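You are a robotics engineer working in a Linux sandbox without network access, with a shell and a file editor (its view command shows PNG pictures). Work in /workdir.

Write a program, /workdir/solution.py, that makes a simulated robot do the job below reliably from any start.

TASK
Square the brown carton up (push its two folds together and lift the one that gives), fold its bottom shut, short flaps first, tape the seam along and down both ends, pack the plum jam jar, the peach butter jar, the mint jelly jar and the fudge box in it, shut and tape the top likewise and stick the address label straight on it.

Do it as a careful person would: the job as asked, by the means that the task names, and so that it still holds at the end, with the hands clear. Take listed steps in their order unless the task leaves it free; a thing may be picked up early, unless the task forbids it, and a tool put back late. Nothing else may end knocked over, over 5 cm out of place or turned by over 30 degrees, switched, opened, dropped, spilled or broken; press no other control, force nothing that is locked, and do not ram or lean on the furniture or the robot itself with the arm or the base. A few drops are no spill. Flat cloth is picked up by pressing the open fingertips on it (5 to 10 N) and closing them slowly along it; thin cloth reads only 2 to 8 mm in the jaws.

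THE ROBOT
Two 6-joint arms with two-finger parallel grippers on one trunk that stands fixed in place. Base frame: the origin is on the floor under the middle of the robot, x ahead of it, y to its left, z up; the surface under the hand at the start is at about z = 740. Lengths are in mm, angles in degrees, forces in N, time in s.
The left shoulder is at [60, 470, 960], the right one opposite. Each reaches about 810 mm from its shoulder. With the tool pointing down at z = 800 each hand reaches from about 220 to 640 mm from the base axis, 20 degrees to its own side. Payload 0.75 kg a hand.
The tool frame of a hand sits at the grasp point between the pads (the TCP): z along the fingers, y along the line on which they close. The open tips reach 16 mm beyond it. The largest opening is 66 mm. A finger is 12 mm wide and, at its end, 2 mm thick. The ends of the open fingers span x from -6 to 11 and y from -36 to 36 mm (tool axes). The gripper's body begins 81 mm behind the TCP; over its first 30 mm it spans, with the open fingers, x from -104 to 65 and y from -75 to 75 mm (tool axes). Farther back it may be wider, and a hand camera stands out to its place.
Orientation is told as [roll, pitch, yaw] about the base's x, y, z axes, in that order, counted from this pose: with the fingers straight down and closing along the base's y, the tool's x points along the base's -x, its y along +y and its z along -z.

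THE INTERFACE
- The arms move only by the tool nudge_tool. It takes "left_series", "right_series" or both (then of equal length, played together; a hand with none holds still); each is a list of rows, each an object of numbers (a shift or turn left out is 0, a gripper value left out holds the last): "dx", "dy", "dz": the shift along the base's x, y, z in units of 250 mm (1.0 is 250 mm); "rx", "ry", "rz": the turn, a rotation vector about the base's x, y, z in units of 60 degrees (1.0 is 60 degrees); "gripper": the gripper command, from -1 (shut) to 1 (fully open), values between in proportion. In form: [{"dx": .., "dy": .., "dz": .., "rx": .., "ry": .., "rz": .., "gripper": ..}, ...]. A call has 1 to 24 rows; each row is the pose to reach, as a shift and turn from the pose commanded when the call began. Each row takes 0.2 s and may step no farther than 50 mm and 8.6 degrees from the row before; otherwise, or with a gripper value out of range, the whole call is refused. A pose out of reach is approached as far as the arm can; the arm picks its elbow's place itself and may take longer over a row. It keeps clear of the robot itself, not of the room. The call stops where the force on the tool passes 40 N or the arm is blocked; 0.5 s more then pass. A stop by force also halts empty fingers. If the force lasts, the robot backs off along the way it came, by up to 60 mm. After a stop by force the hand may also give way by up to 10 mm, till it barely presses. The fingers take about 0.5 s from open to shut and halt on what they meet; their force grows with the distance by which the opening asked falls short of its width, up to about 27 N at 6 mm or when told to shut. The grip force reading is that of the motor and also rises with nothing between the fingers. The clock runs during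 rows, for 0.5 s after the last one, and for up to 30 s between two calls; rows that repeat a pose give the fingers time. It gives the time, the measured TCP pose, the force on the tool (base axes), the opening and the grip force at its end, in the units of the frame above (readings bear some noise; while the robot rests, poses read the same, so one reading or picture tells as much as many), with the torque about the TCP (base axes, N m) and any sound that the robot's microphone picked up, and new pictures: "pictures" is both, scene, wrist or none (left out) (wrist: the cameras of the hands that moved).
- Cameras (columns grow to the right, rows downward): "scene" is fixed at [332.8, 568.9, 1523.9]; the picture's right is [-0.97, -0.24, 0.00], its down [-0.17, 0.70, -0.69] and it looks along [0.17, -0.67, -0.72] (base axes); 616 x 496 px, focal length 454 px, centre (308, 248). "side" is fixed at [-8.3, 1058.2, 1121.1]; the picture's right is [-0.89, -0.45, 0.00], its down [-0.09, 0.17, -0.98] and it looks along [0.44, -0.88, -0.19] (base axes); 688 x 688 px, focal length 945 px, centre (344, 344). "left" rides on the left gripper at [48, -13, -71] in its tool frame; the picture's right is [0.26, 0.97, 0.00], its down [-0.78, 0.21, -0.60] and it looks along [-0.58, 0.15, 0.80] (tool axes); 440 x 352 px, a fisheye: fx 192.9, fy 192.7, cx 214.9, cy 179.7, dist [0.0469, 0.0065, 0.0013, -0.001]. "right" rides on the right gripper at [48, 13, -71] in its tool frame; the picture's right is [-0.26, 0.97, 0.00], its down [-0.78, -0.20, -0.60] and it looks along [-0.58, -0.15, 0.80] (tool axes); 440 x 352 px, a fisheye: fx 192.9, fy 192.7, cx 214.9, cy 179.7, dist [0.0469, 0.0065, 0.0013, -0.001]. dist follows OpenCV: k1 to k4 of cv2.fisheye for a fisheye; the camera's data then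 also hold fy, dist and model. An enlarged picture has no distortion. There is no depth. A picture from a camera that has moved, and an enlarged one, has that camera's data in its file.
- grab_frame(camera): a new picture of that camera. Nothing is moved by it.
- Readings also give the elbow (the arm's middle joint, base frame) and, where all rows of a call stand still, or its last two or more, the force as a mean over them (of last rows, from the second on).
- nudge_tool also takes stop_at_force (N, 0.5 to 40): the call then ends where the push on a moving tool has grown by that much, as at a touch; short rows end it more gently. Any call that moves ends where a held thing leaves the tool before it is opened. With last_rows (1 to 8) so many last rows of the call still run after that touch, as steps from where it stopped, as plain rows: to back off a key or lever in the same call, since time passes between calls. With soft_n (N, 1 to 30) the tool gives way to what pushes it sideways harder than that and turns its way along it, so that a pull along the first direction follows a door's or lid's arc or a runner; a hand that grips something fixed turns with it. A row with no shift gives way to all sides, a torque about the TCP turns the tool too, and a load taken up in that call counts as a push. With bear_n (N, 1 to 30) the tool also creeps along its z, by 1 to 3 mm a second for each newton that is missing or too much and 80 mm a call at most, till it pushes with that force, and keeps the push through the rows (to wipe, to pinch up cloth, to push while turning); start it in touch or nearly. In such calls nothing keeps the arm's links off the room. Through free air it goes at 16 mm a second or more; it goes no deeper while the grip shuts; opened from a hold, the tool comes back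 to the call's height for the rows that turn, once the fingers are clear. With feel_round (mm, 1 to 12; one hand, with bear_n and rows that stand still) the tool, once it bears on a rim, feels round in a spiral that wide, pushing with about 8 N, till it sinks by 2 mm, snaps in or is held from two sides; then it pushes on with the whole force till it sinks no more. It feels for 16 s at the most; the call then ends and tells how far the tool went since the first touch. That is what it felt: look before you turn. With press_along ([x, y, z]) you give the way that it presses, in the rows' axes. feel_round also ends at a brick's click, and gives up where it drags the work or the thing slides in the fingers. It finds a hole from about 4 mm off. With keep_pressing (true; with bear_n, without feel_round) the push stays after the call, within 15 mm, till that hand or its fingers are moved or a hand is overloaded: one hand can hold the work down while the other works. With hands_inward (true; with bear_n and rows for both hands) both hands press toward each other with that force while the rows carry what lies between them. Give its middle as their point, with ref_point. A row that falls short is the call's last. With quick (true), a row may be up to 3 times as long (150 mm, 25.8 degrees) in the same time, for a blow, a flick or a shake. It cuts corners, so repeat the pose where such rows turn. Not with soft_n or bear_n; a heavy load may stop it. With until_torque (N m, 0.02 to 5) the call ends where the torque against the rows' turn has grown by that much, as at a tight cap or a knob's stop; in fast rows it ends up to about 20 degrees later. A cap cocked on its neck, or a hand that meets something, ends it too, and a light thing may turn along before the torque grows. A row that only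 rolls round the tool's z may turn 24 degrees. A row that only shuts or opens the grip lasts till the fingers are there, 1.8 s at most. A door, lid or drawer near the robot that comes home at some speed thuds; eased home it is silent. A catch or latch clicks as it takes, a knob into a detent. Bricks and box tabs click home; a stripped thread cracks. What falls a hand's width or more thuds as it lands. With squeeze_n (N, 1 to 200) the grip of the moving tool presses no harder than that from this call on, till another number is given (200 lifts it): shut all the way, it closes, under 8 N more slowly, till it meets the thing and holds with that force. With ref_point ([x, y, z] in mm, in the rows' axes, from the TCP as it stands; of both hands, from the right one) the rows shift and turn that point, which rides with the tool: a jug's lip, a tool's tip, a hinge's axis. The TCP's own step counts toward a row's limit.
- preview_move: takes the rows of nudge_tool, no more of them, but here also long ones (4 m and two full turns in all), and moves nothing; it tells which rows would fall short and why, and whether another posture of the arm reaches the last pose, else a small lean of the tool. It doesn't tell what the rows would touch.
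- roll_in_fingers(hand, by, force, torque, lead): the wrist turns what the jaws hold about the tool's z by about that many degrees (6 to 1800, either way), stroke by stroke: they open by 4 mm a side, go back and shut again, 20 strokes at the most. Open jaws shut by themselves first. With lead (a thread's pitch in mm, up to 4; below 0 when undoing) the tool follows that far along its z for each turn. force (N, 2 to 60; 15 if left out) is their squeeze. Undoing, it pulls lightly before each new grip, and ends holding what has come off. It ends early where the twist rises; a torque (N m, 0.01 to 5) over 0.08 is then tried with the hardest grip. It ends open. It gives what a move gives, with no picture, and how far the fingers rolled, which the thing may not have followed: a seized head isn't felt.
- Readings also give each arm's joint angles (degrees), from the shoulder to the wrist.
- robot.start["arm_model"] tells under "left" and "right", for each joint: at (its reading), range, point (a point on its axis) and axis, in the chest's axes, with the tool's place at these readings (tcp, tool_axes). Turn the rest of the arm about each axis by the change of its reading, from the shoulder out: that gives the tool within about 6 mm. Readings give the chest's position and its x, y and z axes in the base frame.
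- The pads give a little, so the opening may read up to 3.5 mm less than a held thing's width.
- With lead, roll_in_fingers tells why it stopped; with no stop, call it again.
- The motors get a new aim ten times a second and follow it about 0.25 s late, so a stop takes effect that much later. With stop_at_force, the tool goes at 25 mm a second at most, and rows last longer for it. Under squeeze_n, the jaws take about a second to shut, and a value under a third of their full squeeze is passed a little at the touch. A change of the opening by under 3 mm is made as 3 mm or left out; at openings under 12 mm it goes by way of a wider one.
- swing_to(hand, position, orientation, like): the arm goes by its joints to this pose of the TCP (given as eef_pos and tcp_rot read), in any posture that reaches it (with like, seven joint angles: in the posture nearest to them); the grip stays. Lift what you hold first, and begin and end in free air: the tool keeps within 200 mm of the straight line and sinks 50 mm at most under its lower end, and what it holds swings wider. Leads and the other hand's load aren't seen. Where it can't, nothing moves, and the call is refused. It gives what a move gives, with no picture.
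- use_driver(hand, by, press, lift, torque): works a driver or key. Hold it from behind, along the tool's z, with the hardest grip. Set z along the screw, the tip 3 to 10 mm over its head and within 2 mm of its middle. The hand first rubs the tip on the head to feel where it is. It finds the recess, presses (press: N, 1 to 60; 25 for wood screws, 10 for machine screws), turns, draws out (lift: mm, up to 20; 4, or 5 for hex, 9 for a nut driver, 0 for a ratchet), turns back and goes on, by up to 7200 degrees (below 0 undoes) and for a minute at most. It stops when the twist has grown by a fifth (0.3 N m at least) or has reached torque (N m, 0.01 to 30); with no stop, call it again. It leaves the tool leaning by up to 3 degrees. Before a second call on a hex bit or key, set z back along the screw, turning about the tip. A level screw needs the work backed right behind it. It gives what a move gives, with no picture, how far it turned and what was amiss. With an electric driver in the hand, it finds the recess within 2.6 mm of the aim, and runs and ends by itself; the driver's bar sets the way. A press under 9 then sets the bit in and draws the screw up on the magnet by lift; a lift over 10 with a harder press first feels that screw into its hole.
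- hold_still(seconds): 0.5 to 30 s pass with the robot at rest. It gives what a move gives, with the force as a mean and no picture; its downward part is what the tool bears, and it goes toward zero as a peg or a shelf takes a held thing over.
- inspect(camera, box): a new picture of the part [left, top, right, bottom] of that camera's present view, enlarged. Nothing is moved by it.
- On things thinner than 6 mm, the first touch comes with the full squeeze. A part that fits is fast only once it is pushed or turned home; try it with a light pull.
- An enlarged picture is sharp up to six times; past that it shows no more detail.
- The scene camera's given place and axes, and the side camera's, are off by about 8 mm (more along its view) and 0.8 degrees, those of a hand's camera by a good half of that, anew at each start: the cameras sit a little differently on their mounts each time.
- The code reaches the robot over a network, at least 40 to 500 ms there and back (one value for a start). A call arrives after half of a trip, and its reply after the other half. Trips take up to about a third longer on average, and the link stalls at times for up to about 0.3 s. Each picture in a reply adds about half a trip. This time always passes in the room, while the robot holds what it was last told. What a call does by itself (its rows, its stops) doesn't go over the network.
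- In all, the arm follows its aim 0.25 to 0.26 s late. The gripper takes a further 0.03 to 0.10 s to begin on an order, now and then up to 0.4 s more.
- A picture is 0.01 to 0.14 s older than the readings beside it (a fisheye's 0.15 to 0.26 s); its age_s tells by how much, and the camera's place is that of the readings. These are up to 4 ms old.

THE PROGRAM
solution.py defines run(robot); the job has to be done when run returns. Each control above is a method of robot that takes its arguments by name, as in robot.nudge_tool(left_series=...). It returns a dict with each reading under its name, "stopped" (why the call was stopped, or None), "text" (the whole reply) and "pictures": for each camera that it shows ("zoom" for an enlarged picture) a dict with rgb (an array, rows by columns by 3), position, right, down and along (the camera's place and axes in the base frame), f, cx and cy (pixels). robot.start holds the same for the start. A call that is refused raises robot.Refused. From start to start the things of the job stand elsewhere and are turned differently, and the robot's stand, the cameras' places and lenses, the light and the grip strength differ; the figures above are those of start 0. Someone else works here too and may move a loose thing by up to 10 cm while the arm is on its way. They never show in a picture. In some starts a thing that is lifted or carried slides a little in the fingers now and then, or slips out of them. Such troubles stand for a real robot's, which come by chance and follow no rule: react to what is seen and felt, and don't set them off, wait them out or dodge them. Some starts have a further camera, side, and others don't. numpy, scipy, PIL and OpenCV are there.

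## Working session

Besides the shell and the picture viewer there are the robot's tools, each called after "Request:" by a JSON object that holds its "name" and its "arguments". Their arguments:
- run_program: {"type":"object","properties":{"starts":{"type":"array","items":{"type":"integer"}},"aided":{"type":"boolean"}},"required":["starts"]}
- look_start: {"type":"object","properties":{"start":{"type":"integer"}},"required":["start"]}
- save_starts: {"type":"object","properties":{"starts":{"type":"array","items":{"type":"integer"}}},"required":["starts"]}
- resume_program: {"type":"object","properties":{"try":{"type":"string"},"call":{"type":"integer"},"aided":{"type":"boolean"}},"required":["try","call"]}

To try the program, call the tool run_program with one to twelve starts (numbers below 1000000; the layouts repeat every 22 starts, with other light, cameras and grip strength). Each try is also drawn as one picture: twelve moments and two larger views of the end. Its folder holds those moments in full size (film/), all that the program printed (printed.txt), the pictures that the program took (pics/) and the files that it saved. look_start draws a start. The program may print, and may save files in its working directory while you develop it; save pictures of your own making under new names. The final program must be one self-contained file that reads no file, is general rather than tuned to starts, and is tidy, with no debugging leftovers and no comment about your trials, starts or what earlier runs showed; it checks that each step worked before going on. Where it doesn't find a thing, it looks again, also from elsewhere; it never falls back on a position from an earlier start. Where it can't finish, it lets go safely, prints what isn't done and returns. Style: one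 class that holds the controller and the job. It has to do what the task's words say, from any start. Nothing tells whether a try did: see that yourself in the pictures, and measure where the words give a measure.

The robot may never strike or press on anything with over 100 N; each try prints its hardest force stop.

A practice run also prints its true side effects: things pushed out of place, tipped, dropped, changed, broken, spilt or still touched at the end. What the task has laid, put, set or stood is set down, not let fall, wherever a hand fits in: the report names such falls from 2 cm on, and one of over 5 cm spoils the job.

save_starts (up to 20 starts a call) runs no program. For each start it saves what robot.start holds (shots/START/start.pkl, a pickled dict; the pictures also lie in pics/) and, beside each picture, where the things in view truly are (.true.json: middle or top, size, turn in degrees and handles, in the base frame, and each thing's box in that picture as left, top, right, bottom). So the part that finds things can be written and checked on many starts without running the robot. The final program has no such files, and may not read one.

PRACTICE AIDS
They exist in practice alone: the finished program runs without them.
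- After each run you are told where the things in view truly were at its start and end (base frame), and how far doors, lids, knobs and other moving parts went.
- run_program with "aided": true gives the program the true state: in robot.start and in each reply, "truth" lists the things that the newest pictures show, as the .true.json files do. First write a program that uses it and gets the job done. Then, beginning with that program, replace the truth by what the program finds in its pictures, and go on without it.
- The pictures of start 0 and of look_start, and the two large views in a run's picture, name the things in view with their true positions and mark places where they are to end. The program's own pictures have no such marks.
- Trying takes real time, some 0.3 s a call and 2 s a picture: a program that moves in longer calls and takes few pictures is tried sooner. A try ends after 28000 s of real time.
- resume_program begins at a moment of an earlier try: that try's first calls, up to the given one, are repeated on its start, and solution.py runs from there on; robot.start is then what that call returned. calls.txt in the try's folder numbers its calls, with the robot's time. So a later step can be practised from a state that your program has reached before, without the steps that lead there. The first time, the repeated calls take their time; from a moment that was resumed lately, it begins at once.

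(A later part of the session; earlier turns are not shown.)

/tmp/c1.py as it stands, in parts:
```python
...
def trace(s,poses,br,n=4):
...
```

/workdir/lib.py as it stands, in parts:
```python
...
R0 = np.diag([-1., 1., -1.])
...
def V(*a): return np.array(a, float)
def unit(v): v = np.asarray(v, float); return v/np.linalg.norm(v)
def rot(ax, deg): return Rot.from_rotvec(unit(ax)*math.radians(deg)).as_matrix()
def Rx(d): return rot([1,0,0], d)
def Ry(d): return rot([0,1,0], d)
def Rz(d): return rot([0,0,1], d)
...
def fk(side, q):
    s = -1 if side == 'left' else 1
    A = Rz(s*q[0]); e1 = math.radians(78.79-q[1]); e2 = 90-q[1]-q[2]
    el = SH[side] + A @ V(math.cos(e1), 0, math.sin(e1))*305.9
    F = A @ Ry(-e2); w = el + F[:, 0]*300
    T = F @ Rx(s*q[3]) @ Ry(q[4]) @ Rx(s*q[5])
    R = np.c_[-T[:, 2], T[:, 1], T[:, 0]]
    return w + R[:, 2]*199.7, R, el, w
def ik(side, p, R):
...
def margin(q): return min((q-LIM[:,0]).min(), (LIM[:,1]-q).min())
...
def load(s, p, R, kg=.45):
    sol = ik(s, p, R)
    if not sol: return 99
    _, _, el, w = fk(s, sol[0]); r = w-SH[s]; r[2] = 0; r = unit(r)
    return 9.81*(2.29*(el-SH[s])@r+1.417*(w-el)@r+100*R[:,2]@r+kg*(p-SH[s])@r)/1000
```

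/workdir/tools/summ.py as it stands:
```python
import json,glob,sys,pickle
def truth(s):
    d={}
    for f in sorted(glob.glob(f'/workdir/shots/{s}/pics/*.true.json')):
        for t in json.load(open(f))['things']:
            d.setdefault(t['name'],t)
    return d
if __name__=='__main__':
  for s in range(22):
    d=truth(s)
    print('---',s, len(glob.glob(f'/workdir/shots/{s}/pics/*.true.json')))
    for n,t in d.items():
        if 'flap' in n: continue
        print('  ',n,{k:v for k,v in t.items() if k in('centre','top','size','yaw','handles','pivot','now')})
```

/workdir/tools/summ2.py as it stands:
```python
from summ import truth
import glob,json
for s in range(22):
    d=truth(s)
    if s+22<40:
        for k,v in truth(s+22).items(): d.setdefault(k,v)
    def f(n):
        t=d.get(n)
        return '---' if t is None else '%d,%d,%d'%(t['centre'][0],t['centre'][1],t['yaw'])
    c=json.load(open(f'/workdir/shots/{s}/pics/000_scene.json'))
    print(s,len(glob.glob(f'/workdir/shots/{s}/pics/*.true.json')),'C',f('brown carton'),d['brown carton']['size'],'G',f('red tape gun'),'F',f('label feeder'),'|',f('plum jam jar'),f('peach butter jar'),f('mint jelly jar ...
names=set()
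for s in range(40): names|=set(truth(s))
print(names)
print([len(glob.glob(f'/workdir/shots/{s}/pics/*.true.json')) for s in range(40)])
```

```bash
cd /workdir && for f in e3 e6 e7 e9 e20 e21 cal; do echo "=== $f"; cat exp/$f.py; done; cat tools/fitcal.py tools/rect.py; python3 tools/summ2.py
```

```text
=== e3
def run(robot):
    b=Bot(robot,ST)
    X=465;YL=182;YR=-162
    def RL(t): return Rx(-t)@frame(V(0,0,-1),x=V(0,1,0))
    def RR(t): return Rx(t)@frame(V(0,0,-1),x=V(0,-1,0))
    b.path(left=[tip((X,YL+15,748),RL(15))],right=[tip((X,YR-15,748),RR(12))],v=40)
    b.path(left=[tip((X,YL+15,744),RL(15))],right=[tip((X,YR-15,746),RR(20))],v=40)
    b.path(left=[tip((X,YL-6,744),RL(15))],right=[tip((X,YR+6,746),RR(20))],v=20); b.show('in')
    b.path(left=[tip((X,YL-6,744),RL(18))],right=[tip((X,YR+8,785),RR(20))],v=30); b.show('up')
    for d in (10,14,18,22,26,30):
        b.path(left=[tip((X,YL-d,744),RL(18))],right=[tip((X,YR+d,785),RR(20))],v=20); b.show(d)
        b.zoom('scene',V(X,0,780),200); b.carton()
        if b.truth['brown carton back wall']['now']<174: break
    else: return
    b.state('pop')
    for a in (25,35,50,70,90):
        r=145; d=r*(1-math.cos(math.radians(a))); e=-8 if a<40 else -3
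        b.path(left=[tip((X,YL+e-d*.7,744),RL(15+a*.4))],right=[tip((X,YR-e+d*.3,746+(r-5)*math.sin(math.radians(a))),RR(20))],v=50); b.show(a)
        b.zoom('scene',V(X,0,800),200); b.carton()
        if b.truth['brown carton back wall']['now']>177: return
    b.state('sq')
    b.by('right',(0,-60,0),v=30); b.by('right',(0,-30,60)); b.show('off')
    b.zoom('scene',V(X,0,800),200); b.carton()
=== e6
def run(robot):
    b=Bot(robot,ST)
    X=465
    def RL(t): return Rx(-t)@frame(V(0,0,-1),x=V(0,1,0))
    def RR(t): return Rx(t)@frame(V(0,0,-1),x=V(0,-1,0))
    yl=b.cmd['left'][0][1]+16*b.cmd['left'][1][1,2]; pr=b.cmd['right'][0]+16*b.cmd['right'][1][:,2]; print(yl,pr)
    def at(a,r=200):
        c,s=math.cos(math.radians(a)),math.sin(math.radians(a))
        b.path(left=[tip((X,yl-r*(1-c),744+r*s),RL(51+a*.3))],right=[tip(pr-V(0,min(a,10)*.5,0),RR(20+a*.15))],v=50); b.show(a)
    for a in (4,10,20,30,40,50):
        at(a)
        if a>4: b.zoom('scene',V(X,0,860),200); b.carton()
    b.state('over')
    for a in (40,30,20,10,0): 
        at(a)
    b.zoom('scene',V(X,0,860),200); b.carton()
    b.path(left=[(b.cmd['left'][0]+V(0,40,10),None)],right=[(b.cmd['right'][0]+V(0,-50,0),None)],v=30)
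    b.zoom('scene',V(X,0,860),200); b.carton()
    b.state('done')
=== e7
def plan():
    C=V(462,-43,815); T=25
    lean=Rx(11.7); G={}
    for s,k in (('left',1),('right',-1)):
        R=lean@frame(V(math.cos(math.radians(T)),0,-math.sin(math.radians(T))),y=V(0,1,0))
        G[s]=(C+V(0,k*101,0)+lean@V(-85,0,15),R)
    return C,G
def at(C,G,c,R,sh=0): 
    o={}
    for s,k in (('left',1),('right',-1)):
        m=V(0,k*101,0); o[s]=[(c+R@(m+Rx(sh)@(G[s][0]-C-m)),R@Rx(sh)@G[s][1])]
    return o
WAY=((V(440,-20,860),Ry(15),-5),(V(420,0,885),Ry(40),-11.7),(V(400,0,895),Ry(65),-11.7),(V(400,0,875),Ry(90),-11.7))
def run(robot):
    b=Bot(robot,ST)
    b.path(left=[(b.cmd['left'][0]+V(0,30,200),None)],right=[(b.cmd['right'][0]+V(0,-30,80),None)])
    C,G=plan()
    for s in G:
        p,R=G[s]; b.swing(s,p-R[:,2]*70+V(0,0,80),R)
    b.path(**{s:[(G[s][0]-G[s][1][:,2]*60,None,50),(G[s][0],None,50)] for s in G},v=80); b.show('at')
    b.zoom('scene',C,220); b.carton()
    b.path(**{s:[(None,None,0)] for s in G},hold=4); b.show('grip')
    for w in WAY:
        b.path(**at(C,G,*w),v=100); b.show('w'); b.zoom('scene',w[0],220); b.carton()
    b.state('air')
    b.path(**at(C,G,V(400,0,858),Ry(90),-11.7),v=40); b.show('down')
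    b.path(**{s:[(None,None,40)] for s in G},hold=3)
    b.path(**{s:[(b.cmd[s][0]+V(-20,0,60),Ry(-20)@b.cmd[s][1])] for s in G})
    b.zoom('scene',V(420,0,860),220); b.carton()
    b.state('stood')
=== e9
def RS(k,t): return Rx(-k*t)@frame(V(0,0,-1),x=V(0,-k,0))
def RY(k,t): return Rx(-k*t)@R0
def RF(p): return frame(V(math.cos(math.radians(p)),0,-math.sin(math.radians(p))),y=V(0,-1,0))
def cs(a): return math.cos(math.radians(a)),math.sin(math.radians(a))
K=(('left',1),('right',-1))
def run(robot):
    b=Bot(robot,ST)
    C=V(397,13,906)
    def look(t): b.show(t); b.zoom('scene',C,170); b.carton()
    b.path(left=[tip((397,140,1000),RS(1,45))+(50,),tip((397,135,850),RS(1,60)),tip((397,65,830),RS(1,60)),tip((397,150,850),RS(1,60)),tip((397,150,1000),RS(1,45))+(0,)],
           right=[tip((380,-170,1030),RY(-1,35))+(0,)]*5,v=80); look('pushed')
    t=b.truth; C[:2]=(V(*t['brown carton left wall']['centre'])+t['brown carton right wall']['centre'])[:2]/2; print(C)
    def arc(a,k,r=46,out=0):
        c,n=cs(a); return V(0,k*(101.5-r*n+(2+out)*c),r*c+(2+out)*n)
    def way(L,**kw): b.path(**{s:[tip(C+arc(a,k,r,o)+V(8,0,0)+RY(k,t)@V(0,k*g/2,0),RY(k,t))+(g,) for a,r,o,t,g in L] for s,k in K},**kw)
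    way([(0,50,30,25,0),(0,50,0,25,0),(25,50,0,20,0),(50,46,0,10,30),(75,42,0,5,60),(100,38,0,5,60),(125,35,0,5,60)],v=60); look(125)
    for g in (30,16,8):
        b.path(**{s:[tip(C+V(8,k*(104-g/2),-25),RY(k,5))+(g,)] for s,k in K},v=30,hold=1); look(g)
    b.path(**{s:[tip(C+V(8,k*85,-22),RY(k,5))+(60,),tip(C+V(8,k*85,50),RY(k,10))] for s,k in K},v=50); look('rel')
    b.state('short')
    def lng(L,**kw):
        o={}
        for s,k in K:
            o[s]=[]
            for a,r,out,dy in L:
                c,n=cs(a); o[s].append(tip(C+V(k*(74.5-r*n+(5+out)*c),k*dy,4+r*c+(3+out)*n),RS(k,45))+(0,))
        b.path(**o,**kw)
    lng([(0,100,0,100),(0,110,25,0),(0,55,25,0)])
    lng([(a,55,0,0) for a in (0,15,30)],v=50); look('30')
    lng([(45,52,0,0),(60,48,0,5)],v=50); look('60')
    lng([(a,45,0,10) for a in (75,90,97)],v=50); look('90')
    b.state('shut')
    lng([(60,48,0,10),(30,48,10,10),(20,100,10,60)],v=60); look('rel')
    b.state('long')
=== e20
def plan(C,W):
    def pin(a,out=0,lift=0): return tip(C+W@(V(0,74.5,0)+Rx(a)@V(-72-out,lift,45)),W@Rx(a)@RN(8))
    def L(y,h,p=25): return tip(C+W@V(-20,y,h),W@Rz(-75)@RF(p))
    def Larc(a,r=58,out=0): c,n=cs(a); return L(74.5-r*n+(2+out)*c,r*c+(2+out)*n+3)
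    def Rt(y,h,x=0): return tip(C+W@V(x,-y,h),W@Rz(90)@RN(50))
    def Rarc(a,r=55,out=0): c,n=cs(a); return Rt(74.5-r*n+(2+out)*c,r*c+(2+out)*n+3,-10+a*.45)
    return pin,L,Larc,Rt,Rarc
def run(robot):
    b=Bot(robot,ST)
    C=V(402,-32,911); AZ=-28
    def look(t): b.show(t); b.zoom('scene',C,170); b.carton()
    b.path(**{s:[(b.cmd[s][0]+V(-20,k*70,70),None,50*(k>0))] for s,k in K},free=True)
    C1=V(420,5,911)
    def turn(t,out=0): return plan(C+(C1-C)*t,Rz(-87+(AZ+4+87)*t))[0](0,out)
    q=chk('t','left',[turn(0,60)]+[turn(t) for t in np.linspace(0,1,7)]+[plan(C1,Rz(AZ))[0](70)])
    b.swing('right',*plan(C1,Rz(AZ))[3](170,110))
    p,R=turn(0,70); b.swing('left',p+V(0,0,30),R,q); b.go('left',*turn(0,40)); b.go('left',*turn(0),v=60); b.grip('left',0)
    b.path(left=[turn(t) for t in np.linspace(0,1,7)],v=60,w=20); look('turned')
    C,W,AZ=work_truth(b,AZ); print(C,AZ)
    pin,L,Larc,Rt,Rarc=plan(C,W); p0=b.cmd['left']; h=C+W@V(0,74.5,0)
    def rolled(a,out=0): M=W@Rx(a)@W.T; return h+M@(p0[0]-h)-M@p0[1][:,2]*out,M@p0[1]
    b.go('right',*Rarc(0,55,20)); b.path(right=[Rarc(a) for a in (0,15,30,45,60,75,90)]+[Rt(22,-5,30)],v=50); look('right')
    b.path(left=[rolled(a) for a in (0,20,40,60,72)],v=50); look('rolled')
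    b.path(left=[rolled(45)+(0,),rolled(45)+(30,),rolled(45,60)],v=50); b.by('left',(0,40,60),g=0)
    b.swing('left',*L(90,110)); b.path(left=[Larc(40,58,15)]+[Larc(a) for a in (45,60,75,88)]+[L(-17,12),L(-17,-22)],v=50); look('cross')
    b.path(right=[Rt(25,25,30),Rt(100,100,30)+(50,)]); look('hold')
    b.state('hold')
    C,W,AZ=work_truth(b,AZ); print(C,AZ)
    H=V(397,-290,769); G=Rz(6); g=H+G@V(52,0,-4)
    def roll(r,up=0,yaw=0): c,n=cs(r); return g+V(0,0,29*c+48*n-29+up),Rz(yaw)@G@Rx(r)@RG
    p,R=g,G@Rx(10)@RG; q=ik('right',p,R)[1]
    b.swing('right',p-R[:,2]*130,R,q); b.go('right',p-R[:,2]*50); b.go('right',p,v=60)
    b.grip('right',0); b.state('gun')
    b.path(right=[roll(r) for r in (10,20,30,40)],w=20)
    b.path(right=[roll(55,30),roll(75,90,-10),roll(90,200,-25)],w=20)
    S=[V(52,0,0),RG]
    def P(x,z,al): return gunpose(C+W@V(x,0,z),al,AZ,S[0],S[1])
    b.go('right',b.cmd['right'][0]+V(0,0,100)); b.go('right',*P(150,90,45),w=20); b.go('right',*P(135,40,88),w=20)
    b.zoom('scene',C+W@V(100,0,50),160); r=gun_report(b,gunR(88,AZ),'r'); print(r[0],rv(r[1]@RG.T),C+W@V(135,0,40)); b.show(); b.carton()
    b.state('ready')
=== e21
def run(robot):
    b=Bot(robot,ST)
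    C=V(444.8,1.2,911); AZ=-17; W=Rz(AZ); S=[V(52,0,0),RG]; B=V(0,0,0)
    def P(x,z,al): return gunpose(C+W@(V(x,0,z)+B),al,AZ,S[0],S[1])
    def tq(): return V(*b.last['right_wrist_torque'])@W[:,1]
    def step(*L,v=25,see=None):
        b.path(right=[P(*l) for l in L],v=v,w=15); x,z,al=L[-1]; p,R=b.pose('right'); m=W.T@(p+R@RG.T@(ROLLER-S[0])-C); s=''
        if see:
            b.zoom(see,C+W@V(x,0,0),110); g=gun_truth(b,gunR(al,AZ))
            if g: s='true %s a%.0f c%s'%(np.round(W.T@(g[0]+g[1]@ROLLER-C)),math.degrees(math.asin(-g[1][2,0])),b.fresh['brown carton']['centre'][:2])
        print(x,z,al,'t%.2f'%tq(),np.round(m),'F%d,%d o%.0f'%(b.force('right')[0],b.force('right')[2],b.last['right_opening']),s)
    B[:]=0,4,24
    step((135,-42,88),v=60); x=135; t0=tq()
    while x>80 and abs(tq()-t0)<.35: x-=6; step((x,-42,88))
    x-=10; step((x,-42,88),see='scene'); step((x,-5,88),see='scene'); step((x,25,88),see='scene')
    step((x-8,25,88),(x-8,4,84),see='scene'); step((50,4,80),see='scene')
    b.state('top')
    lp=b.cmd['left']; b.path(left=[(lp[0]+V(0,0,50),None),(lp[0]+W@V(0,68,50),None),(lp[0]+W@V(0,68,0),None)],v=50)
    B[2]=20
    step((0,4,78),(-40,0,60),v=40,see='scene'); step((-75,-8,38),(-90,-8,35),see='side'); step((-105,-8,35),see='side'); step((-128,-8,33),see='side')
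    step((-128,-12,30),(-95,-12,28),see='side'); step((-95,-48,28),see='side')
    b.state('down')
    for al in (38,44,50): step((-100,-48,al),see='side')
    step((-150,-48,48),(-150,50,48),v=60); b.by('left',(0,0,70)); b.by('left',(30,100,0)); step((0,120,45),v=100)
    b.state('cut'); b.zoom('scene',C,150); b.zoom('side',C,150)
=== cal
def run(robot):
    b=Bot(robot,None); rng=np.random.default_rng(int(abs(b.pose('left')[0][0])*10)); log=[]
    b.note(robot.start); b.snap('scene')
    for s,k in K: b.swing(s,V(380,k*380,1050),R0)
    for s,k in K: b.snap(s)
    for s,k in K:
        jars=[t for n,t in b.truth.items() if 'jar' in n]; t=min(jars,key=lambda t:np.linalg.norm(V(*t['centre'])-SH[s])); c=V(*t['centre']); name=t['name']
        az=math.degrees(math.atan2(*(c-SH[s])[1::-1])); R=Rz(az)@R0
        b.swing(s,c+V(0,0,130),R); b.go(s,c+V(0,0,60),R,66); b.go(s,c+V(0,0,12),v=60); b.grip(s,0)
        def rec():
            r=b.snap(s); log.append(dict(s=s,q=b.q(s).tolist(),p=b.last[s+'_eef_pos'],rpy=b.last[s+'_tcp_rot'],t=b.fresh.get(name),o=b.last[s+'_opening']))
        rec(); b.by(s,(0,0,200)); rec(); n=0
        while n<30:
            p=V(rng.uniform(330,560),k*rng.uniform(-60,450),rng.uniform(940,1060)); az=math.degrees(math.atan2(*(p-SH[s])[1::-1]))
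            pitch=rng.choice([90,rng.uniform(45,70),rng.uniform(0,25),rng.uniform(0,25)])
            R=Rz(az+rng.uniform(-80,80))@RN(pitch)@Rz(rng.uniform(-150,150)); sol=[q for q in ik(s,p,R) if margin(q)>10 and abs(q[4])>15]
            if not sol or load(s,p,R,.3)>12.7: continue
            try: b.swing(s,p,R,sol[rng.integers(len(sol))])
            except robot.Refused: continue
            rec(); n+=1
        b.swing(s,V(300,k*520,1050),R0)
    json.dump(log,open('cal.json','w'))
exec(open('/workdir/lib.py').read())
from scipy.optimize import least_squares
np.set_printoptions(precision=2)
def chain(side,q):
    s=-1 if side=='left' else 1
    A=Rz(s*q[0]); e1=math.radians(78.79-q[1]); el=SH[side]+A@V(math.cos(e1),0,math.sin(e1))*305.9
    F=A@Ry(-(90-q[1]-q[2])); w=el+F[:,0]*300; F4=F@Rx(s*q[3]); F5=F4@Ry(q[4]); T=F5@Rx(s*q[5]); R=np.c_[-T[:,2],T[:,1],T[:,0]]
    return [SH[side],SH[side],el,w,w,w],[V(0,0,s),A[:,1],A[:,1],s*F[:,0],F4[:,1],s*F5[:,0]],w+R[:,2]*199.7,R
def torques(side,q,kg):
    P,A,p,R=chain(side,q); ms=[(1,.9,(P[1]+P[2])/2),(2,.75,(P[2]+P[3])/2),(5,.9,P[3]+R@V(-10,0,100)),(5,kg,p)]
    return np.array([sum(np.cross(c-P[i],V(0,0,-9.81*m))@A[i] for j,m,c in ms if j>=i)/1000 for i in range(6)])
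D=[]
import glob
for f in sorted(glob.glob('/workdir/data/cal*.json')):
    L=json.load(open(f))
    for s in SH:
        rows=[r for r in L if r['s']==s][1:]; rows=[r for r in rows if r['t'] and r['o']>40]
        d=dict(n=f[-7:-5]+s[0],s=s,q=np.array([r['q'] for r in rows]),c=np.array([r['t']['centre'] for r in rows]),yaw=np.array([r['t']['yaw'] for r in rows]),tilt=np.array([r['t']['tilt'] for r in rows]))
        ch=[chain(s,q) for q in d['q']]; d['P']=np.array([c[0] for c in ch]); d['A']=np.array([c[1] for c in ch]); d['p']=np.array([c[2] for c in ch]); d['R']=np.array([c[3] for c in ch])
        d['tau']=np.array([torques(s,q,.25) for q in d['q']]); D.append(d)
        d['G0']=d['R'][0].T@Rz(d['yaw'][0])
        e=np.einsum('nji,nj->ni',d['R'],d['c']-d['p']); print(d['n'],len(rows),'tool-frame mean',e.mean(0),'sd',e.std(0),'fk vs read',np.abs(d['p']-[r['p'] for r in rows]).max())
def pred(d,x,g):
    dq=np.radians(x[:6]+g[:6]*d['tau']+g[6:12]*np.tanh(d['tau']/V(1,1,.5,.1,.1,.05)))
    c=d['p']+d['R']@x[6:9]; w=(d['A']*dq[...,None]).sum(1)
    c=c+(np.cross(d['A'],c[:,None]-d['P'])*dq[...,None]).sum(1)+x[12:15]
    G=Rot.from_rotvec(w).as_matrix()@d['R']@Rot.from_rotvec(np.radians(x[9:12])).as_matrix()@d['G0']
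    return c,G,w
def res(d,x,g):
    c,G,_=pred(d,x,g); ey=((np.degrees(np.arctan2(G[:,1,0],G[:,0,0]))-d['yaw']+180)%360-180)*np.hypot(G[:,0,0],G[:,1,0])
    return np.c_[c-d['c'],ey,np.degrees(np.arccos(np.clip(G[:,2,2],-1,1)))-d['tilt']]
def F(z): return np.concatenate([res(d,z[12+15*i:27+15*i],z[:12]).ravel() for i,d in enumerate(D)]+[z[:12]*.05]+[z[12+15*i:27+15*i]*np.r_[[.3]*6,[.01]*3,[.05]*3,[.3]*3] for i in range(len(D))])
if __name__=='__main__':
    r=least_squares(F,np.zeros(12+15*len(D)),loss='soft_l1',f_scale=1.5); z=r.x; print('flex',z[:6],'lash',z[6:12])
    for i,d in enumerate(D):
        x=z[12+15*i:27+15*i]; e=res(d,x,z[:12]); print(d['n'],'off',x[:6],'hand',x[6:9].round(1),x[9:12].round(1),'base',x[12:].round(1),'med',np.median(np.abs(e),0).round(1),'max',np.abs(e).max(0).round(0))
    np.save('/workdir/data/z.npy',z)
import json,cv2,numpy as np
def load(f):
    c={k:(np.array(v) if isinstance(v,list) else v) for k,v in json.load(open(f[:-4]+'.json')).items()}
    c['rgb']=cv2.imread(f)[:,:,::-1].copy(); return c
def proj(c,P):
    d=np.asarray(P,float)-c['position']; x,y,z=d@c['right'],d@c['down'],d@c['along']
    if c.get('model')=='fisheye':
        r=np.hypot(x,y)+1e-9; t=np.arctan2(r,z); k=c['dist']; td=t*(1+k[0]*t**2+k[1]*t**4+k[2]*t**6+k[3]*t**8)
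        return np.stack([c['cx']+c['f']*td*x/r,c['cy']+c['fy']*td*y/r],-1)
    return np.stack([c['cx']+c['f']*x/z,c['cy']+c['f']*y/z],-1)
def ortho(c,o,u,v,ur,vr,s=3,grid=10):
    """picture of the plane o+a*u+b*v; a to the right, b up"""
    a=np.arange(ur[0],ur[1],1/s); b=np.arange(vr[1],vr[0],-1/s); A,B=np.meshgrid(a,b)
    px=proj(c,np.array(o)+A[...,None]*np.array(u)+B[...,None]*np.array(v)).astype(np.float32)-.5
    im=cv2.remap(c['rgb'],px[...,0],px[...,1],cv2.INTER_CUBIC)
    if grid:
        g=im.copy()
        for x in range(int(np.ceil(ur[0]/grid))*grid,ur[1],grid):
            cv2.line(g,(int((x-ur[0])*s),0),(int((x-ur[0])*s),im.shape[0]),(0,0,255) if x%50==0 else (0,255,255),1)
            if x%50==0: cv2.putText(im,str(x),(int((x-ur[0])*s)+2,12),0,.45,(0,0,255),1)
        for y in range(int(np.ceil(vr[0]/grid))*grid,vr[1],grid):
            cv2.line(g,(0,int((vr[1]-y)*s)),(im.shape[1],int((vr[1]-y)*s)),(0,0,255) if y%50==0 else (0,255,255),1)
            if y%50==0: cv2.putText(im,str(y),(2,int((vr[1]-y)*s)-2),0,.45,(0,0,255),1)
        im=cv2.addWeighted(im,.75,g,.25,0)
    return im
def save(im,f='/workdir/view/a.jpg'): cv2.imwrite(f,np.ascontiguousarray(im[:,:,::-1]),[1,90])
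0 4 C 447,60,-79 [200.0, 96.0, 4.0] G 439,-263,6 F 479,301,-54 | 674,227,-86 618,63,-141 595,-428,21 455,-438,-142 [332.8, 568.9, 1523.9] [740.0, 743.0]
1 4 C 465,32,-90 [200.0, 96.0, 4.0] G 489,-313,6 F 441,330,-90 | 465,185,-122 686,249,137 575,-487,116 468,-491,-56 [165.5, 653.2, 1374.9] [740.0, 743.0]
2 4 C 465,82,-90 [200.0, 96.0, 4.0] G --- F 441,380,-90 | 665,209,-21 664,446,-117 583,-393,-55 712,-365,94 [1204.2, 324.1, 1563.6] [740.0, 743.0]
3 4 C 419,161,-101 [200.0, 96.0, 4.0] G 439,-213,6 F 428,463,-56 | 563,370,15 584,476,-104 501,-444,-145 684,-348,-18 [-72.2, 986.8, 1682.6] [740.0, 743.0]
4 4 C 409,-12,-74 [200.0, 96.0, 4.0] G 439,-363,6 F --- | 569,288,84 689,328,153 727,-484,-175 336,-528,-174 [90.3, 720.1, 1744.0] [740.0, 743.0]
5 4 C 465,182,-90 [200.0, 96.0, 4.0] G 489,-163,6 F 441,480,-90 | 648,325,-102 493,345,-11 650,-309,-155 527,-335,-108 [8.7, 944.8, 1706.4] [740.0, 743.0]
6 4 C 415,132,-90 [200.0, 96.0, 4.0] G 439,-213,6 F 391,430,-90 | 279,447,-25 630,157,79 593,-56,69 501,-423,-166 [-31.9, 1422.6, 1757.2] [740.0, 743.0]
7 4 C 453,36,-100 [200.0, 96.0, 4.0] G 439,-313,6 F 391,330,-90 | 508,362,-164 283,252,31 405,-509,-80 529,-451,39 [996.4, 244.8, 1656.7] [740.0, 743.0]
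8 4 C 386,99,-85 [200.0, 96.0, 4.0] G --- F 454,354,-122 | 620,-123,-42 642,270,167 545,-446,100 741,-407,-13 [12.9, -617.6, 1690.2] [740.0, 743.0]
9 4 C 402,13,-82 [200.0, 96.0, 4.0] G --- F 523,301,-65 | 486,439,29 504,176,174 561,-446,-170 661,-170,172 [222.6, -578.9, 1658.4] [740.0, 743.0]
10 4 C 425,117,-95 [200.0, 96.0, 4.0] G 439,-213,6 F 409,441,-103 | 531,321,68 379,308,-78 706,-194,-50 404,-459,36 [35.5, 1244.1, 2030.1] [740.0, 743.0]
11 4 C 384,72,-79 [200.0, 96.0, 4.0] G --- F 385,280,-85 | 597,365,-34 431,476,-103 459,-510,74 681,-314,71 [-360.8, 430.1, 1966.3] [740.0, 743.0]
12 4 C 443,7,-71 [200.0, 96.0, 4.0] G 489,-363,6 F --- | 650,-94,-150 694,172,-123 748,-460,-147 527,-538,-96 [377.0, 554.2, 1597.8] [740.0, 743.0]
13 4 C 501,161,-92 [200.0, 96.0, 4.0] G 439,-213,6 F 391,430,-90 | 507,366,-42 634,317,-69 664,-345,-157 563,-383,175 [282.3, -519.6, 1620.7] [740.0, 743.0]
14 4 C 386,21,20 [200.0, 96.0, 4.0] G 439,-313,6 F 379,255,-72 | 642,171,-117 588,284,141 664,-423,-89 474,-163,59 [161.4, 1072.6, 1955.6] [740.0, 743.0]
15 4 C 475,-2,-109 [200.0, 96.0, 4.0] G 439,-413,6 F 352,243,-86 | 561,210,69 651,-87,-65 329,-549,-86 643,-213,41 [1123.8, 684.9, 1645.3] [740.0, 743.0]
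16 4 C 395,25,-91 [200.0, 96.0, 4.0] G 439,-313,6 F 518,394,-77 | 688,231,-163 439,236,-159 648,-356,7 615,-144,-161 [206.0, 745.7, 1414.7] [740.0, 743.0]
17 4 C 416,-11,-99 [200.0, 96.0, 4.0] G --- F 429,288,-95 | 640,378,106 503,162,83 651,-199,123 685,-422,43 [748.2, -484.6, 1699.3] [740.0, 743.0]
18 4 C 369,-97,-62 [200.0, 96.0, 4.0] G 439,-413,6 F 476,196,-119 | 616,-104,-114 512,355,9 433,-595,84 649,-278,35 [383.5, 573.5, 1620.6] [740.0, 743.0]
19 4 C 401,107,-75 [200.0, 96.0, 4.0] G 439,-213,6 F --- | 608,142,15 497,286,-42 686,-239,56 423,-390,13 [-44.3, 363.5, 1676.9] [740.0, 743.0]
20 4 C 451,50,-91 [200.0, 96.0, 4.0] G 439,-263,6 F 449,296,-85 | 598,195,-175 598,282,41 662,-90,76 493,-469,102 [1312.7, -261.3, 1812.1] [740.0, 743.0]
21 4 C 415,132,-90 [200.0, 96.0, 4.0] G 439,-213,6 F 391,430,-90 | 630,59,-81 623,299,-121 518,-406,36 658,-238,30 [13.7, 909.4, 1716.7] [740.0, 743.0]
{'peach butter jar', 'brown carton front top flap', 'brown carton right bottom flap', 'brown carton', 'brown carton back bottom flap', 'brown carton left top flap', 'red tape gun', 'label feeder', 'brown carton right top flap', 'brown carton left bottom flap', 'brown carton inside', 'brown carton back top flap', 'brown carton left wall', 'plum jam jar', 'brown carton back wall', 'brown carton right wall', 'mint jelly jar', 'address label', 'brown carton front bottom flap', 'fudge box'}
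[4, 4, 4, 4, 4, 4, 4, 4, 4, 4, 4, 4, 4, 4, 4, 4, 4, 4, 4, 4, 4, 4, 4, 4, 4, 4, 4, 4, 4, 4, 4, 4, 4, 4, 4, 4, 4, 4, 4, 4]
```

View /workdir/start0/pics/000_scene.png

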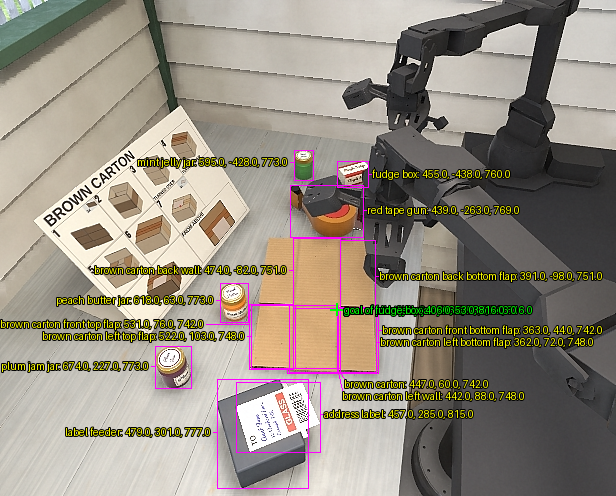

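```bash
cd /workdir
python3 tools/fitcal.py; sed 's/\[\.3\]\*3\] for/[30]*3] for/' tools/fitcal.py > /tmp/f2.py; echo nobase; python3 /tmp/f2.py; cat start0/pics/000_left.json; python3 - <<'P'
import pickle
d=pickle.load(open('/workdir/shots/2/start.pkl','rb')); print(d.keys()); print(d['arm_model'])
P
```

```text
11l 31 tool-frame mean [ 0.22 -0.49 23.56] sd [3.01 2.55 7.96] fk vs read 0.7632441937354315
11r 31 tool-frame mean [ 2.97  0.19 16.51] sd [4.98 4.38 5.28] fk vs read 0.6401409291299842
l3l 31 tool-frame mean [-0.69  0.21 11.03] sd [1.81 1.59 1.68] fk vs read 0.764649237070671
l3r 31 tool-frame mean [ 0.3  -0.96 10.07] sd [10.58  6.61  5.87] fk vs read 0.6401918876571813
l7l 31 tool-frame mean [ 0.5  -0.62 14.43] sd [5.36 5.   4.04] fk vs read 0.920165332034685
l7r 31 tool-frame mean [ 0.92 -1.83 26.57] sd [7.81 5.79 8.16] fk vs read 0.7447028599360692
l9l 31 tool-frame mean [ 4.96  1.38 19.3 ] sd [7.19 6.39 6.14] fk vs read 0.7054660440309135
l9r 31 tool-frame mean [-0.52 -1.9  16.81] sd [5.48 5.31 2.47] fk vs read 0.6591832478113702
flex [ 0.    0.01 -0.04 -0.07  0.1  -7.57] lash [ 0.   -0.13 -0.11  0.05 -0.03  0.62]
11l off [ 0.29 -0.11 -0.15 -1.29  0.09  1.01] hand [ 2.  -0.3 24.1] [-0.3  1.  -3.3] base [-2.2 -2.4 -1.2] med [1.  1.5 4.4 0.6 0.6] max [ 8. 14. 11.  4.  7.]
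11r off [ 0.42  0.35  0.3  -1.46 -2.19  0.62] hand [ 3.8  0.  18. ] [-0.5  3.4 -1.1] base [-6.9  1.4  2.1] med [0.3 0.4 0.8 0.2 0.5] max [4. 6. 6. 1. 1.]
l3l off [ 0.19  0.67 -0.51 -0.71  1.14 -0.28] hand [-1.   0.   9.4] [ 0.8 -0.1 -0.5] base [ 0.1 -1.   0. ] med [0.2 0.2 0.5 0.2 0.2] max [1. 1. 3. 0. 1.]
l3r off [-1.61 -0.07  0.01  5.08  0.31 -1.11] hand [ 1.2  0.2 12.3] [ 3.1  0.8 -1.3] base [ 0.5 -4.1 -1. ] med [0.3 0.4 0.3 0.2 0.2] max [1. 1. 1. 1. 1.]
l7l off [-0.92 -0.22  0.45  3.19 -0.55 -0.46] hand [-0.8  0.1 15.6] [-0.6  0.2  6.2] base [-0.7  3.   0.4] med [0.6 0.5 0.9 0.5 0.4] max [3. 6. 8. 5. 2.]
l7r off [ 1.45  0.37 -0.09 -4.83  0.6  -0.28] hand [ 1.3  0.2 26.7] [-0.1 -0.8  3.3] base [0.7 3.4 0.2] med [0.4 0.6 3.1 0.3 0.4] max [ 5.  5. 14.  1.  3.]
l9l off [ 1.01  0.51 -0.44 -2.43  2.92  0.31] hand [ 4.1  0.2 17. ] [ 0.5  0.1 -2.5] base [ 7.   0.8 -0.1] med [1.7 1.1 2.3 0.8 1.1] max [7. 6. 6. 2. 3.]
l9r off [-0.49 -0.32  0.41  1.72 -0.6  -0.18] hand [ 0.4  0.1 18.2] [ 0.   1.2 -0.9] base [-1.4 -1.9 -1.4] med [0.3 0.3 0.4 0.2 0.2] max [1. 1. 1. 1. 1.]
nobase
11l 31 tool-frame mean [ 0.22 -0.49 23.56] sd [3.01 2.55 7.96] fk vs read 0.7632441937354315
11r 31 tool-frame mean [ 2.97  0.19 16.51] sd [4.98 4.38 5.28] fk vs read 0.6401409291299842
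l3l 31 tool-frame mean [-0.69  0.21 11.03] sd [1.81 1.59 1.68] fk vs read 0.764649237070671
l3r 31 tool-frame mean [ 0.3  -0.96 10.07] sd [10.58  6.61  5.87] fk vs read 0.6401918876571813
l7l 31 tool-frame mean [ 0.5  -0.62 14.43] sd [5.36 5.   4.04] fk vs read 0.920165332034685
l7r 31 tool-frame mean [ 0.92 -1.83 26.57] sd [7.81 5.79 8.16] fk vs read 0.7447028599360692
l9l 31 tool-frame mean [ 4.96  1.38 19.3 ] sd [7.19 6.39 6.14] fk vs read 0.7054660440309135
l9r 31 tool-frame mean [-0.52 -1.9  16.81] sd [5.48 5.31 2.47] fk vs read 0.6591832478113702
flex [ 0.    0.02 -0.05 -0.16  0.08 -8.14] lash [-0.   -0.28  0.06  0.12 -0.02  0.68]
11l off [ 0.67 -0.04 -0.04 -1.29  0.07  1.04] hand [ 2.2 -0.3 24.8] [-0.3  0.9 -3.7] base [-0. -0. -0.] med [1.1 1.3 4.5 0.5 0.7] max [ 9. 14. 12.  4.  7.]
11r off [ 0.95 -0.16  1.03 -1.44 -1.89  0.07] hand [ 3.7  0.  16. ] [-0.7  3.2 -0.1] base [-0. -0. -0.] med [0.8 1.  1.  0.3 0.5] max [4. 7. 6. 1. 1.]
l3l off [ 0.27  0.8  -0.69 -0.7   1.08 -0.15] hand [-1.   0.   9.7] [ 0.8 -0.1 -0.4] base [ 0. -0.  0.] med [0.3 0.2 0.4 0.2 0.3] max [1. 1. 3. 1. 1.]
l3r off [-2.03  0.25 -0.02  5.1   0.52 -0.07] hand [ 0.8 -0.4 11.1] [ 3.1  0.5 -2.8] base [-0. -0. -0.] med [0.6 0.5 0.3 0.2 0.2] max [4. 2. 2. 1. 1.]
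l7l off [-1.15 -0.28  0.61  3.19 -0.37  0.05] hand [-0.9  0.1 14.9] [-0.6  0.   7. ] base [-0.  0. -0.] med [0.7 0.6 1.  0.6 0.4] max [4. 6. 8. 6. 2.]
l7r off [ 1.78  0.43 -0.22 -4.77  0.17  1.36] hand [ 1.5 -0.  27.4] [-0.1 -0.8  2. ] base [0. 0. 0.] med [0.9 0.8 3.3 0.3 0.4] max [ 6.  5. 14.  1.  3.]
l9l off [ 0.56  1.09 -1.4  -2.54  2.62  0.62] hand [ 3.7 -0.1 19. ] [ 0.3  0.3 -1.8] base [0. 0. 0.] med [1.4 1.3 2.5 0.9 0.9] max [ 7. 10.  7.  2.  3.]
l9r off [-0.56 -0.3   0.7   1.7  -0.64 -0.42] hand [ 0.6  0.  17.6] [-0.   1.2 -0.8] base [-0. -0. -0.] med [0.7 0.6 0.4 0.1 0.2] max [2. 2. 1. 1. 1.]
{"position": [288.1, 101.0, 1093.2], "right": [-0.2527, 0.9674, 0.0134], "down": [0.7818, 0.196, 0.5919], "along": [0.57, 0.1601, -0.8059], "f": 192.9, "cx": 214.9, "cy": 179.7, "fy": 192.7, "dist": [0.0469, 0.0065, 0.0013, -0.001], "model": "fisheye", "age_s": 0.182}dict_keys(['stopped', 'text', 'time', 'left_eef_pos', 'left_tcp_rot', 'left_contact_force', 'left_wrist_torque', 'left_opening', 'left_gripper_force', 'left_joint angles', 'left_elbow', 'right_eef_pos', 'right_tcp_rot', 'right_contact_force', 'right_wrist_torque', 'right_opening', 'right_gripper_force', 'right_joint angles', 'right_elbow', 'chest position', 'chest axes', 'pictures', 'arm_model'])
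{'left': {'at': [41.05, 9.23, 0.0, 84.83, 0.1, 86.61, 40.97], 'range': [[-175.0, 175.0], [-104.0, 70.0], [0.0, 0.0], [2.0, 178.0], [-175.0, 175.0], [-105.0, 126.0], [-175.0, 175.0]], 'point': [[60.0, 470.0, -48.0], [60.0, 470.0, 0.0], [60.0, 470.0, 0.0], [140.6, 399.8, 286.6], [291.1, 268.8, 272.4], [366.3, 203.3, 265.3], [365.3, 203.9, 160.6]], 'axis': [[0.0, 0.0, -1.0], [0.6567, 0.7541, 0.0], [0.0, 0.0, 0.0], [0.6567, 0.7541, 0.0], [-0.7523, 0.6551, 0.0708], [0.6566, 0.7542, -0.0018], [0.01, -0.0064, 0.9999]], 'slides': [False, False, False, False, False, False, False], 'tcp': [364.4, 204.5, 65.6], 'tool_axes': [[-1.0, 0.0005, 0.0092], [0.0006, 1.0, 0.0063], [-0.0092, 0.0064, -0.9999]]}, 'right': {'at': [-35.67, -16.44, 0.0, 110.02, 0.01, 88.01, -35.63], 'range': [[-175.0, 175.0], [-104.0, 70.0], [0.0, 0.0], [2.0, 178.0], [-175.0, 175.0], [-105.0, 126.0], [-175.0, 175.0]], 'point': [[60.0, -470.0, -48.1], [60.0, -470.0, 0.0], [60.0, -470.0, 0.0], [37.4, -453.8, 304.6], [199.6, -570.2, 292.1], [280.7, -628.4, 285.9], [278.3, -626.7, 181.2]], 'axis': [[0.0, 0.0, 1.0], [0.5832, 0.8124, 0.0], [0.0, 0.0, 0.0], [0.5832, 0.8124, 0.0], [0.8108, -0.582, -0.0624], [0.5832, 0.8123, 0.0002], [-0.0224, 0.0163, -0.9996]], 'slides': [False, False, False, False, False, False, False], 'tcp': [276.3, -625.1, 86.2], 'tool_axes': [[-0.9998, 0.0013, 0.0216], [0.0017, 0.9999, 0.0163], [-0.0216, 0.0163, -0.9996]]}}
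```

```bash
cd /workdir && cat > tools/design.py <<'E'
exec(open('/workdir/lib.py').read())
rng=np.random.default_rng(0)
def mount(s):
    k=1 if s=='left' else -1
    r=V(.26*k,.97,0); a=V(-.58,.15*k,.8); r=unit(r); a=unit(a-r*(a@r)); return V(48,-13*k,-71),np.c_[r,np.cross(a,r),a]
def cam(s,q,x):
    p,R=fk(s,q+x[:6])[:2]; o,M=mount(s); return p+x[6:9]+R@(o+x[9:12]),R@Rot.from_rotvec(np.radians(x[12:15])).as_matrix()@M
L=np.r_[np.c_[rng.uniform(330,720,60),rng.uniform(-480,480,60),rng.uniform(740,800,60)],np.c_[rng.uniform(720,820,40),rng.uniform(-200,200,40),rng.uniform(760,980,40)]]
def view(s,q):
    c,A=cam(s,q,np.zeros(15)); d=(L-c); n=np.linalg.norm(d,axis=1); b=d/n[:,None]; l=b@A
    th=np.arccos(l[:,2]); u=th*l[:,0]/np.hypot(l[:,0],l[:,1]); v=th*l[:,1]/np.hypot(l[:,0],l[:,1])
    vis=(abs(u)<1.)&(v>-.8)&(v<.3)
    J=np.zeros((len(L),2,15)); e1=np.cross(b,[0,1.,0]); e1/=np.linalg.norm(e1,axis=1)[:,None]; E=np.stack([e1,np.cross(b,e1)],1)
    for i in range(15):
        x=np.zeros(15); x[i]=1e-3; c2,A2=cam(s,q,x); b2=(L-c2); b2/=np.linalg.norm(b2,axis=1)[:,None]; b2=b2@A2@A.T
        J[:,:,i]=np.einsum('nij,nj->ni',E,b2-b)/1e-3
    return vis,J*193,E/n[:,None,None]*193,b
cand=[]
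while len(cand)<400:
    eye=V(rng.uniform(250,470),rng.uniform(60,480),rng.uniform(1030,1260)); at=V(rng.uniform(480,750),rng.uniform(-150,400),rng.uniform(740,850))
    a=unit(at-eye); r=unit(np.cross(a,[0,0,1.])); r=rot(a,rng.uniform(-120,120))@r; A=np.c_[r,np.cross(a,r),a]@Rx(-12)
    o,M=mount('left'); R=A@M.T; p=eye-R@o; sol=[q for q in ik('left',p,R) if margin(q)>12 and abs(q[4])>15]
    if not sol or p[2]<990 or p[0]>500 or p[1]<60 or load('left',p,R,0)>10.5: continue
    q=np.round(sol[rng.integers(len(sol))]/5)*5
    if fk('left',q)[3][2]<1000: continue
    cand.append((q,view('left',q),view('right',q)))
PR=np.r_[1,.5,.5,3,2,1,[3]*3,[3]*3,[.3]*3]
W=[(V(420,0,900),R0),(V(420,0,920),Rz(-100)@Ry(-65)@R0),(V(500,-100,1050),Rz(70)@Ry(-88)@R0@Rz(90)),(V(600,350,800),R0),(V(420,100,860),Rx(-80)@R0)]
JW=[]
for p,R in W:
    for q in ik('left',p,R) or ik('left',p*V(1,-1,1),R):
        J=np.zeros((3,15))
        for i in range(6): d=np.zeros(6); d[i]=1e-3; J[:,i]=(fk('left',q+d)[0]-fk('left',q)[0])/1e-3
        J[:,6:9]=np.eye(3); J=np.c_[J,np.zeros((3,15))]; J[:,6:9]-=np.eye(3)/2; J[:,21:24]-=np.eye(3)/2; JW.append(J)
def score(S,full=False):
    H=np.diag(1/np.r_[PR,PR]**2); B=np.zeros((len(L),30,3)); D=np.zeros((len(L),3,3))+np.eye(3)*1e-6
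    for i in S:
        for a in (0,1):
            vis,J,E,b=cand[i][1+a]; w=vis*.15; sl=slice(15*a,15*a+15)
            H[sl,sl]+=np.einsum('n,nki,nkj->ij',w,J,J); B[:,sl]+=np.einsum('n,nki,nkj->nij',w,J,E); D+=np.einsum('n,nki,nkj->nij',w,E,E)
    H-=np.einsum('nij,nkj->ik',B@np.linalg.inv(D),B); C=np.linalg.inv(H)
    if full: print(np.sqrt(np.diag(C))[:15].round(2).tolist())
    return np.sqrt(np.mean([np.trace(J@C@J.T) for J in JW]))
for N,ok in ((6,lambda q:q[4]>0),(8,lambda q:q[4]>0),(6,lambda q:1),(8,lambda q:1)):
    idx=[i for i,c in enumerate(cand) if ok(c[0])]; S=list(rng.choice(idx,N)); print('random',score(S))
    for it in range(2):
        for j in range(N): S[j]=min(idx,key=lambda i:score(S[:j]+[i]+S[j+1:]))
    print(N,score(S,True))
    for i in S: print(cand[i][0].astype(int).tolist(),fk('left',cand[i][0])[0].round())
E
time python3 tools/design.py
```

```text
random 3.6914620006587455
[0.27, 0.2, 0.14, 0.05, 0.06, 0.31, 2.91, 2.44, 2.34, 1.3, 1.27, 1.0, 0.13, 0.13, 0.29]
6 2.6379992126110885
[50, -25, 140, -45, 20, -40] [ 321.  234. 1007.]
[-5, 25, 60, 35, 110, -30] [ 493.  400. 1074.]
[-40, -35, 150, 85, 80, 40] [ 318.  431. 1083.]
[50, 15, 70, -15, 45, -160] [ 465.   44. 1137.]
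[70, 25, 100, -75, 100, -45] [ 365.  188. 1013.]
[55, -10, 135, -145, 25, -95] [ 352.  137. 1047.]
random 3.1005552882871563
[0.26, 0.17, 0.12, 0.05, 0.06, 0.3, 2.91, 2.34, 2.31, 1.07, 1.09, 0.91, 0.12, 0.12, 0.29]
8 2.494939775043323
[50, -25, 140, -45, 20, -40] [ 321.  234. 1007.]
[75, 25, 75, -65, 100, -120] [ 343.  103. 1079.]
[-40, -35, 150, 85, 80, 40] [ 318.  431. 1083.]
[25, 40, 40, 50, 95, 40] [ 484.  104. 1075.]
[50, 15, 70, -15, 45, -160] [ 465.   44. 1137.]
[60, -20, 160, -140, 55, -15] [ 309.  249. 1025.]
[-5, 20, 60, 30, 110, -20] [ 482.  413. 1102.]
[65, 30, 65, -30, 90, -15] [356.  72. 992.]
random 3.0080306522562763
[0.27, 0.19, 0.14, 0.05, 0.04, 0.31, 2.91, 2.38, 2.27, 1.19, 1.24, 1.0, 0.13, 0.12, 0.29]
6 2.550063662969716
[-45, -40, 160, -100, -75, -110] [ 294.  435. 1023.]
[50, -25, 140, -45, 20, -40] [ 321.  234. 1007.]
[50, 15, 70, -15, 45, -160] [ 465.   44. 1137.]
[-5, 25, 60, 35, 110, -30] [ 493.  400. 1074.]
[75, 25, 75, -65, 100, -120] [ 343.  103. 1079.]
[75, 25, 70, 120, -90, 120] [ 349.   60. 1081.]
random 3.448075598254259
[0.26, 0.17, 0.12, 0.05, 0.03, 0.3, 2.91, 2.34, 2.26, 1.05, 1.14, 0.97, 0.12, 0.11, 0.29]
8 2.432107268573432
[70, -15, 145, -110, 50, -20] [ 312.  198. 1030.]
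[70, 30, 75, 115, -80, 95] [ 400.   58. 1023.]
[25, 40, 40, 50, 95, 40] [ 484.  104. 1075.]
[-45, -40, 160, -100, -75, -110] [ 294.  435. 1023.]
[25, -15, 130, 60, 20, -160] [ 404.  244. 1028.]
[65, 0, 125, 70, -30, 70] [ 342.   87. 1017.]
[75, 25, 75, -65, 100, -120] [ 343.  103. 1079.]
[-5, 20, 60, 30, 110, -20] [ 482.  413. 1102.]
real	0m55.786s
user	0m53.156s
sys	0m0.188s
```

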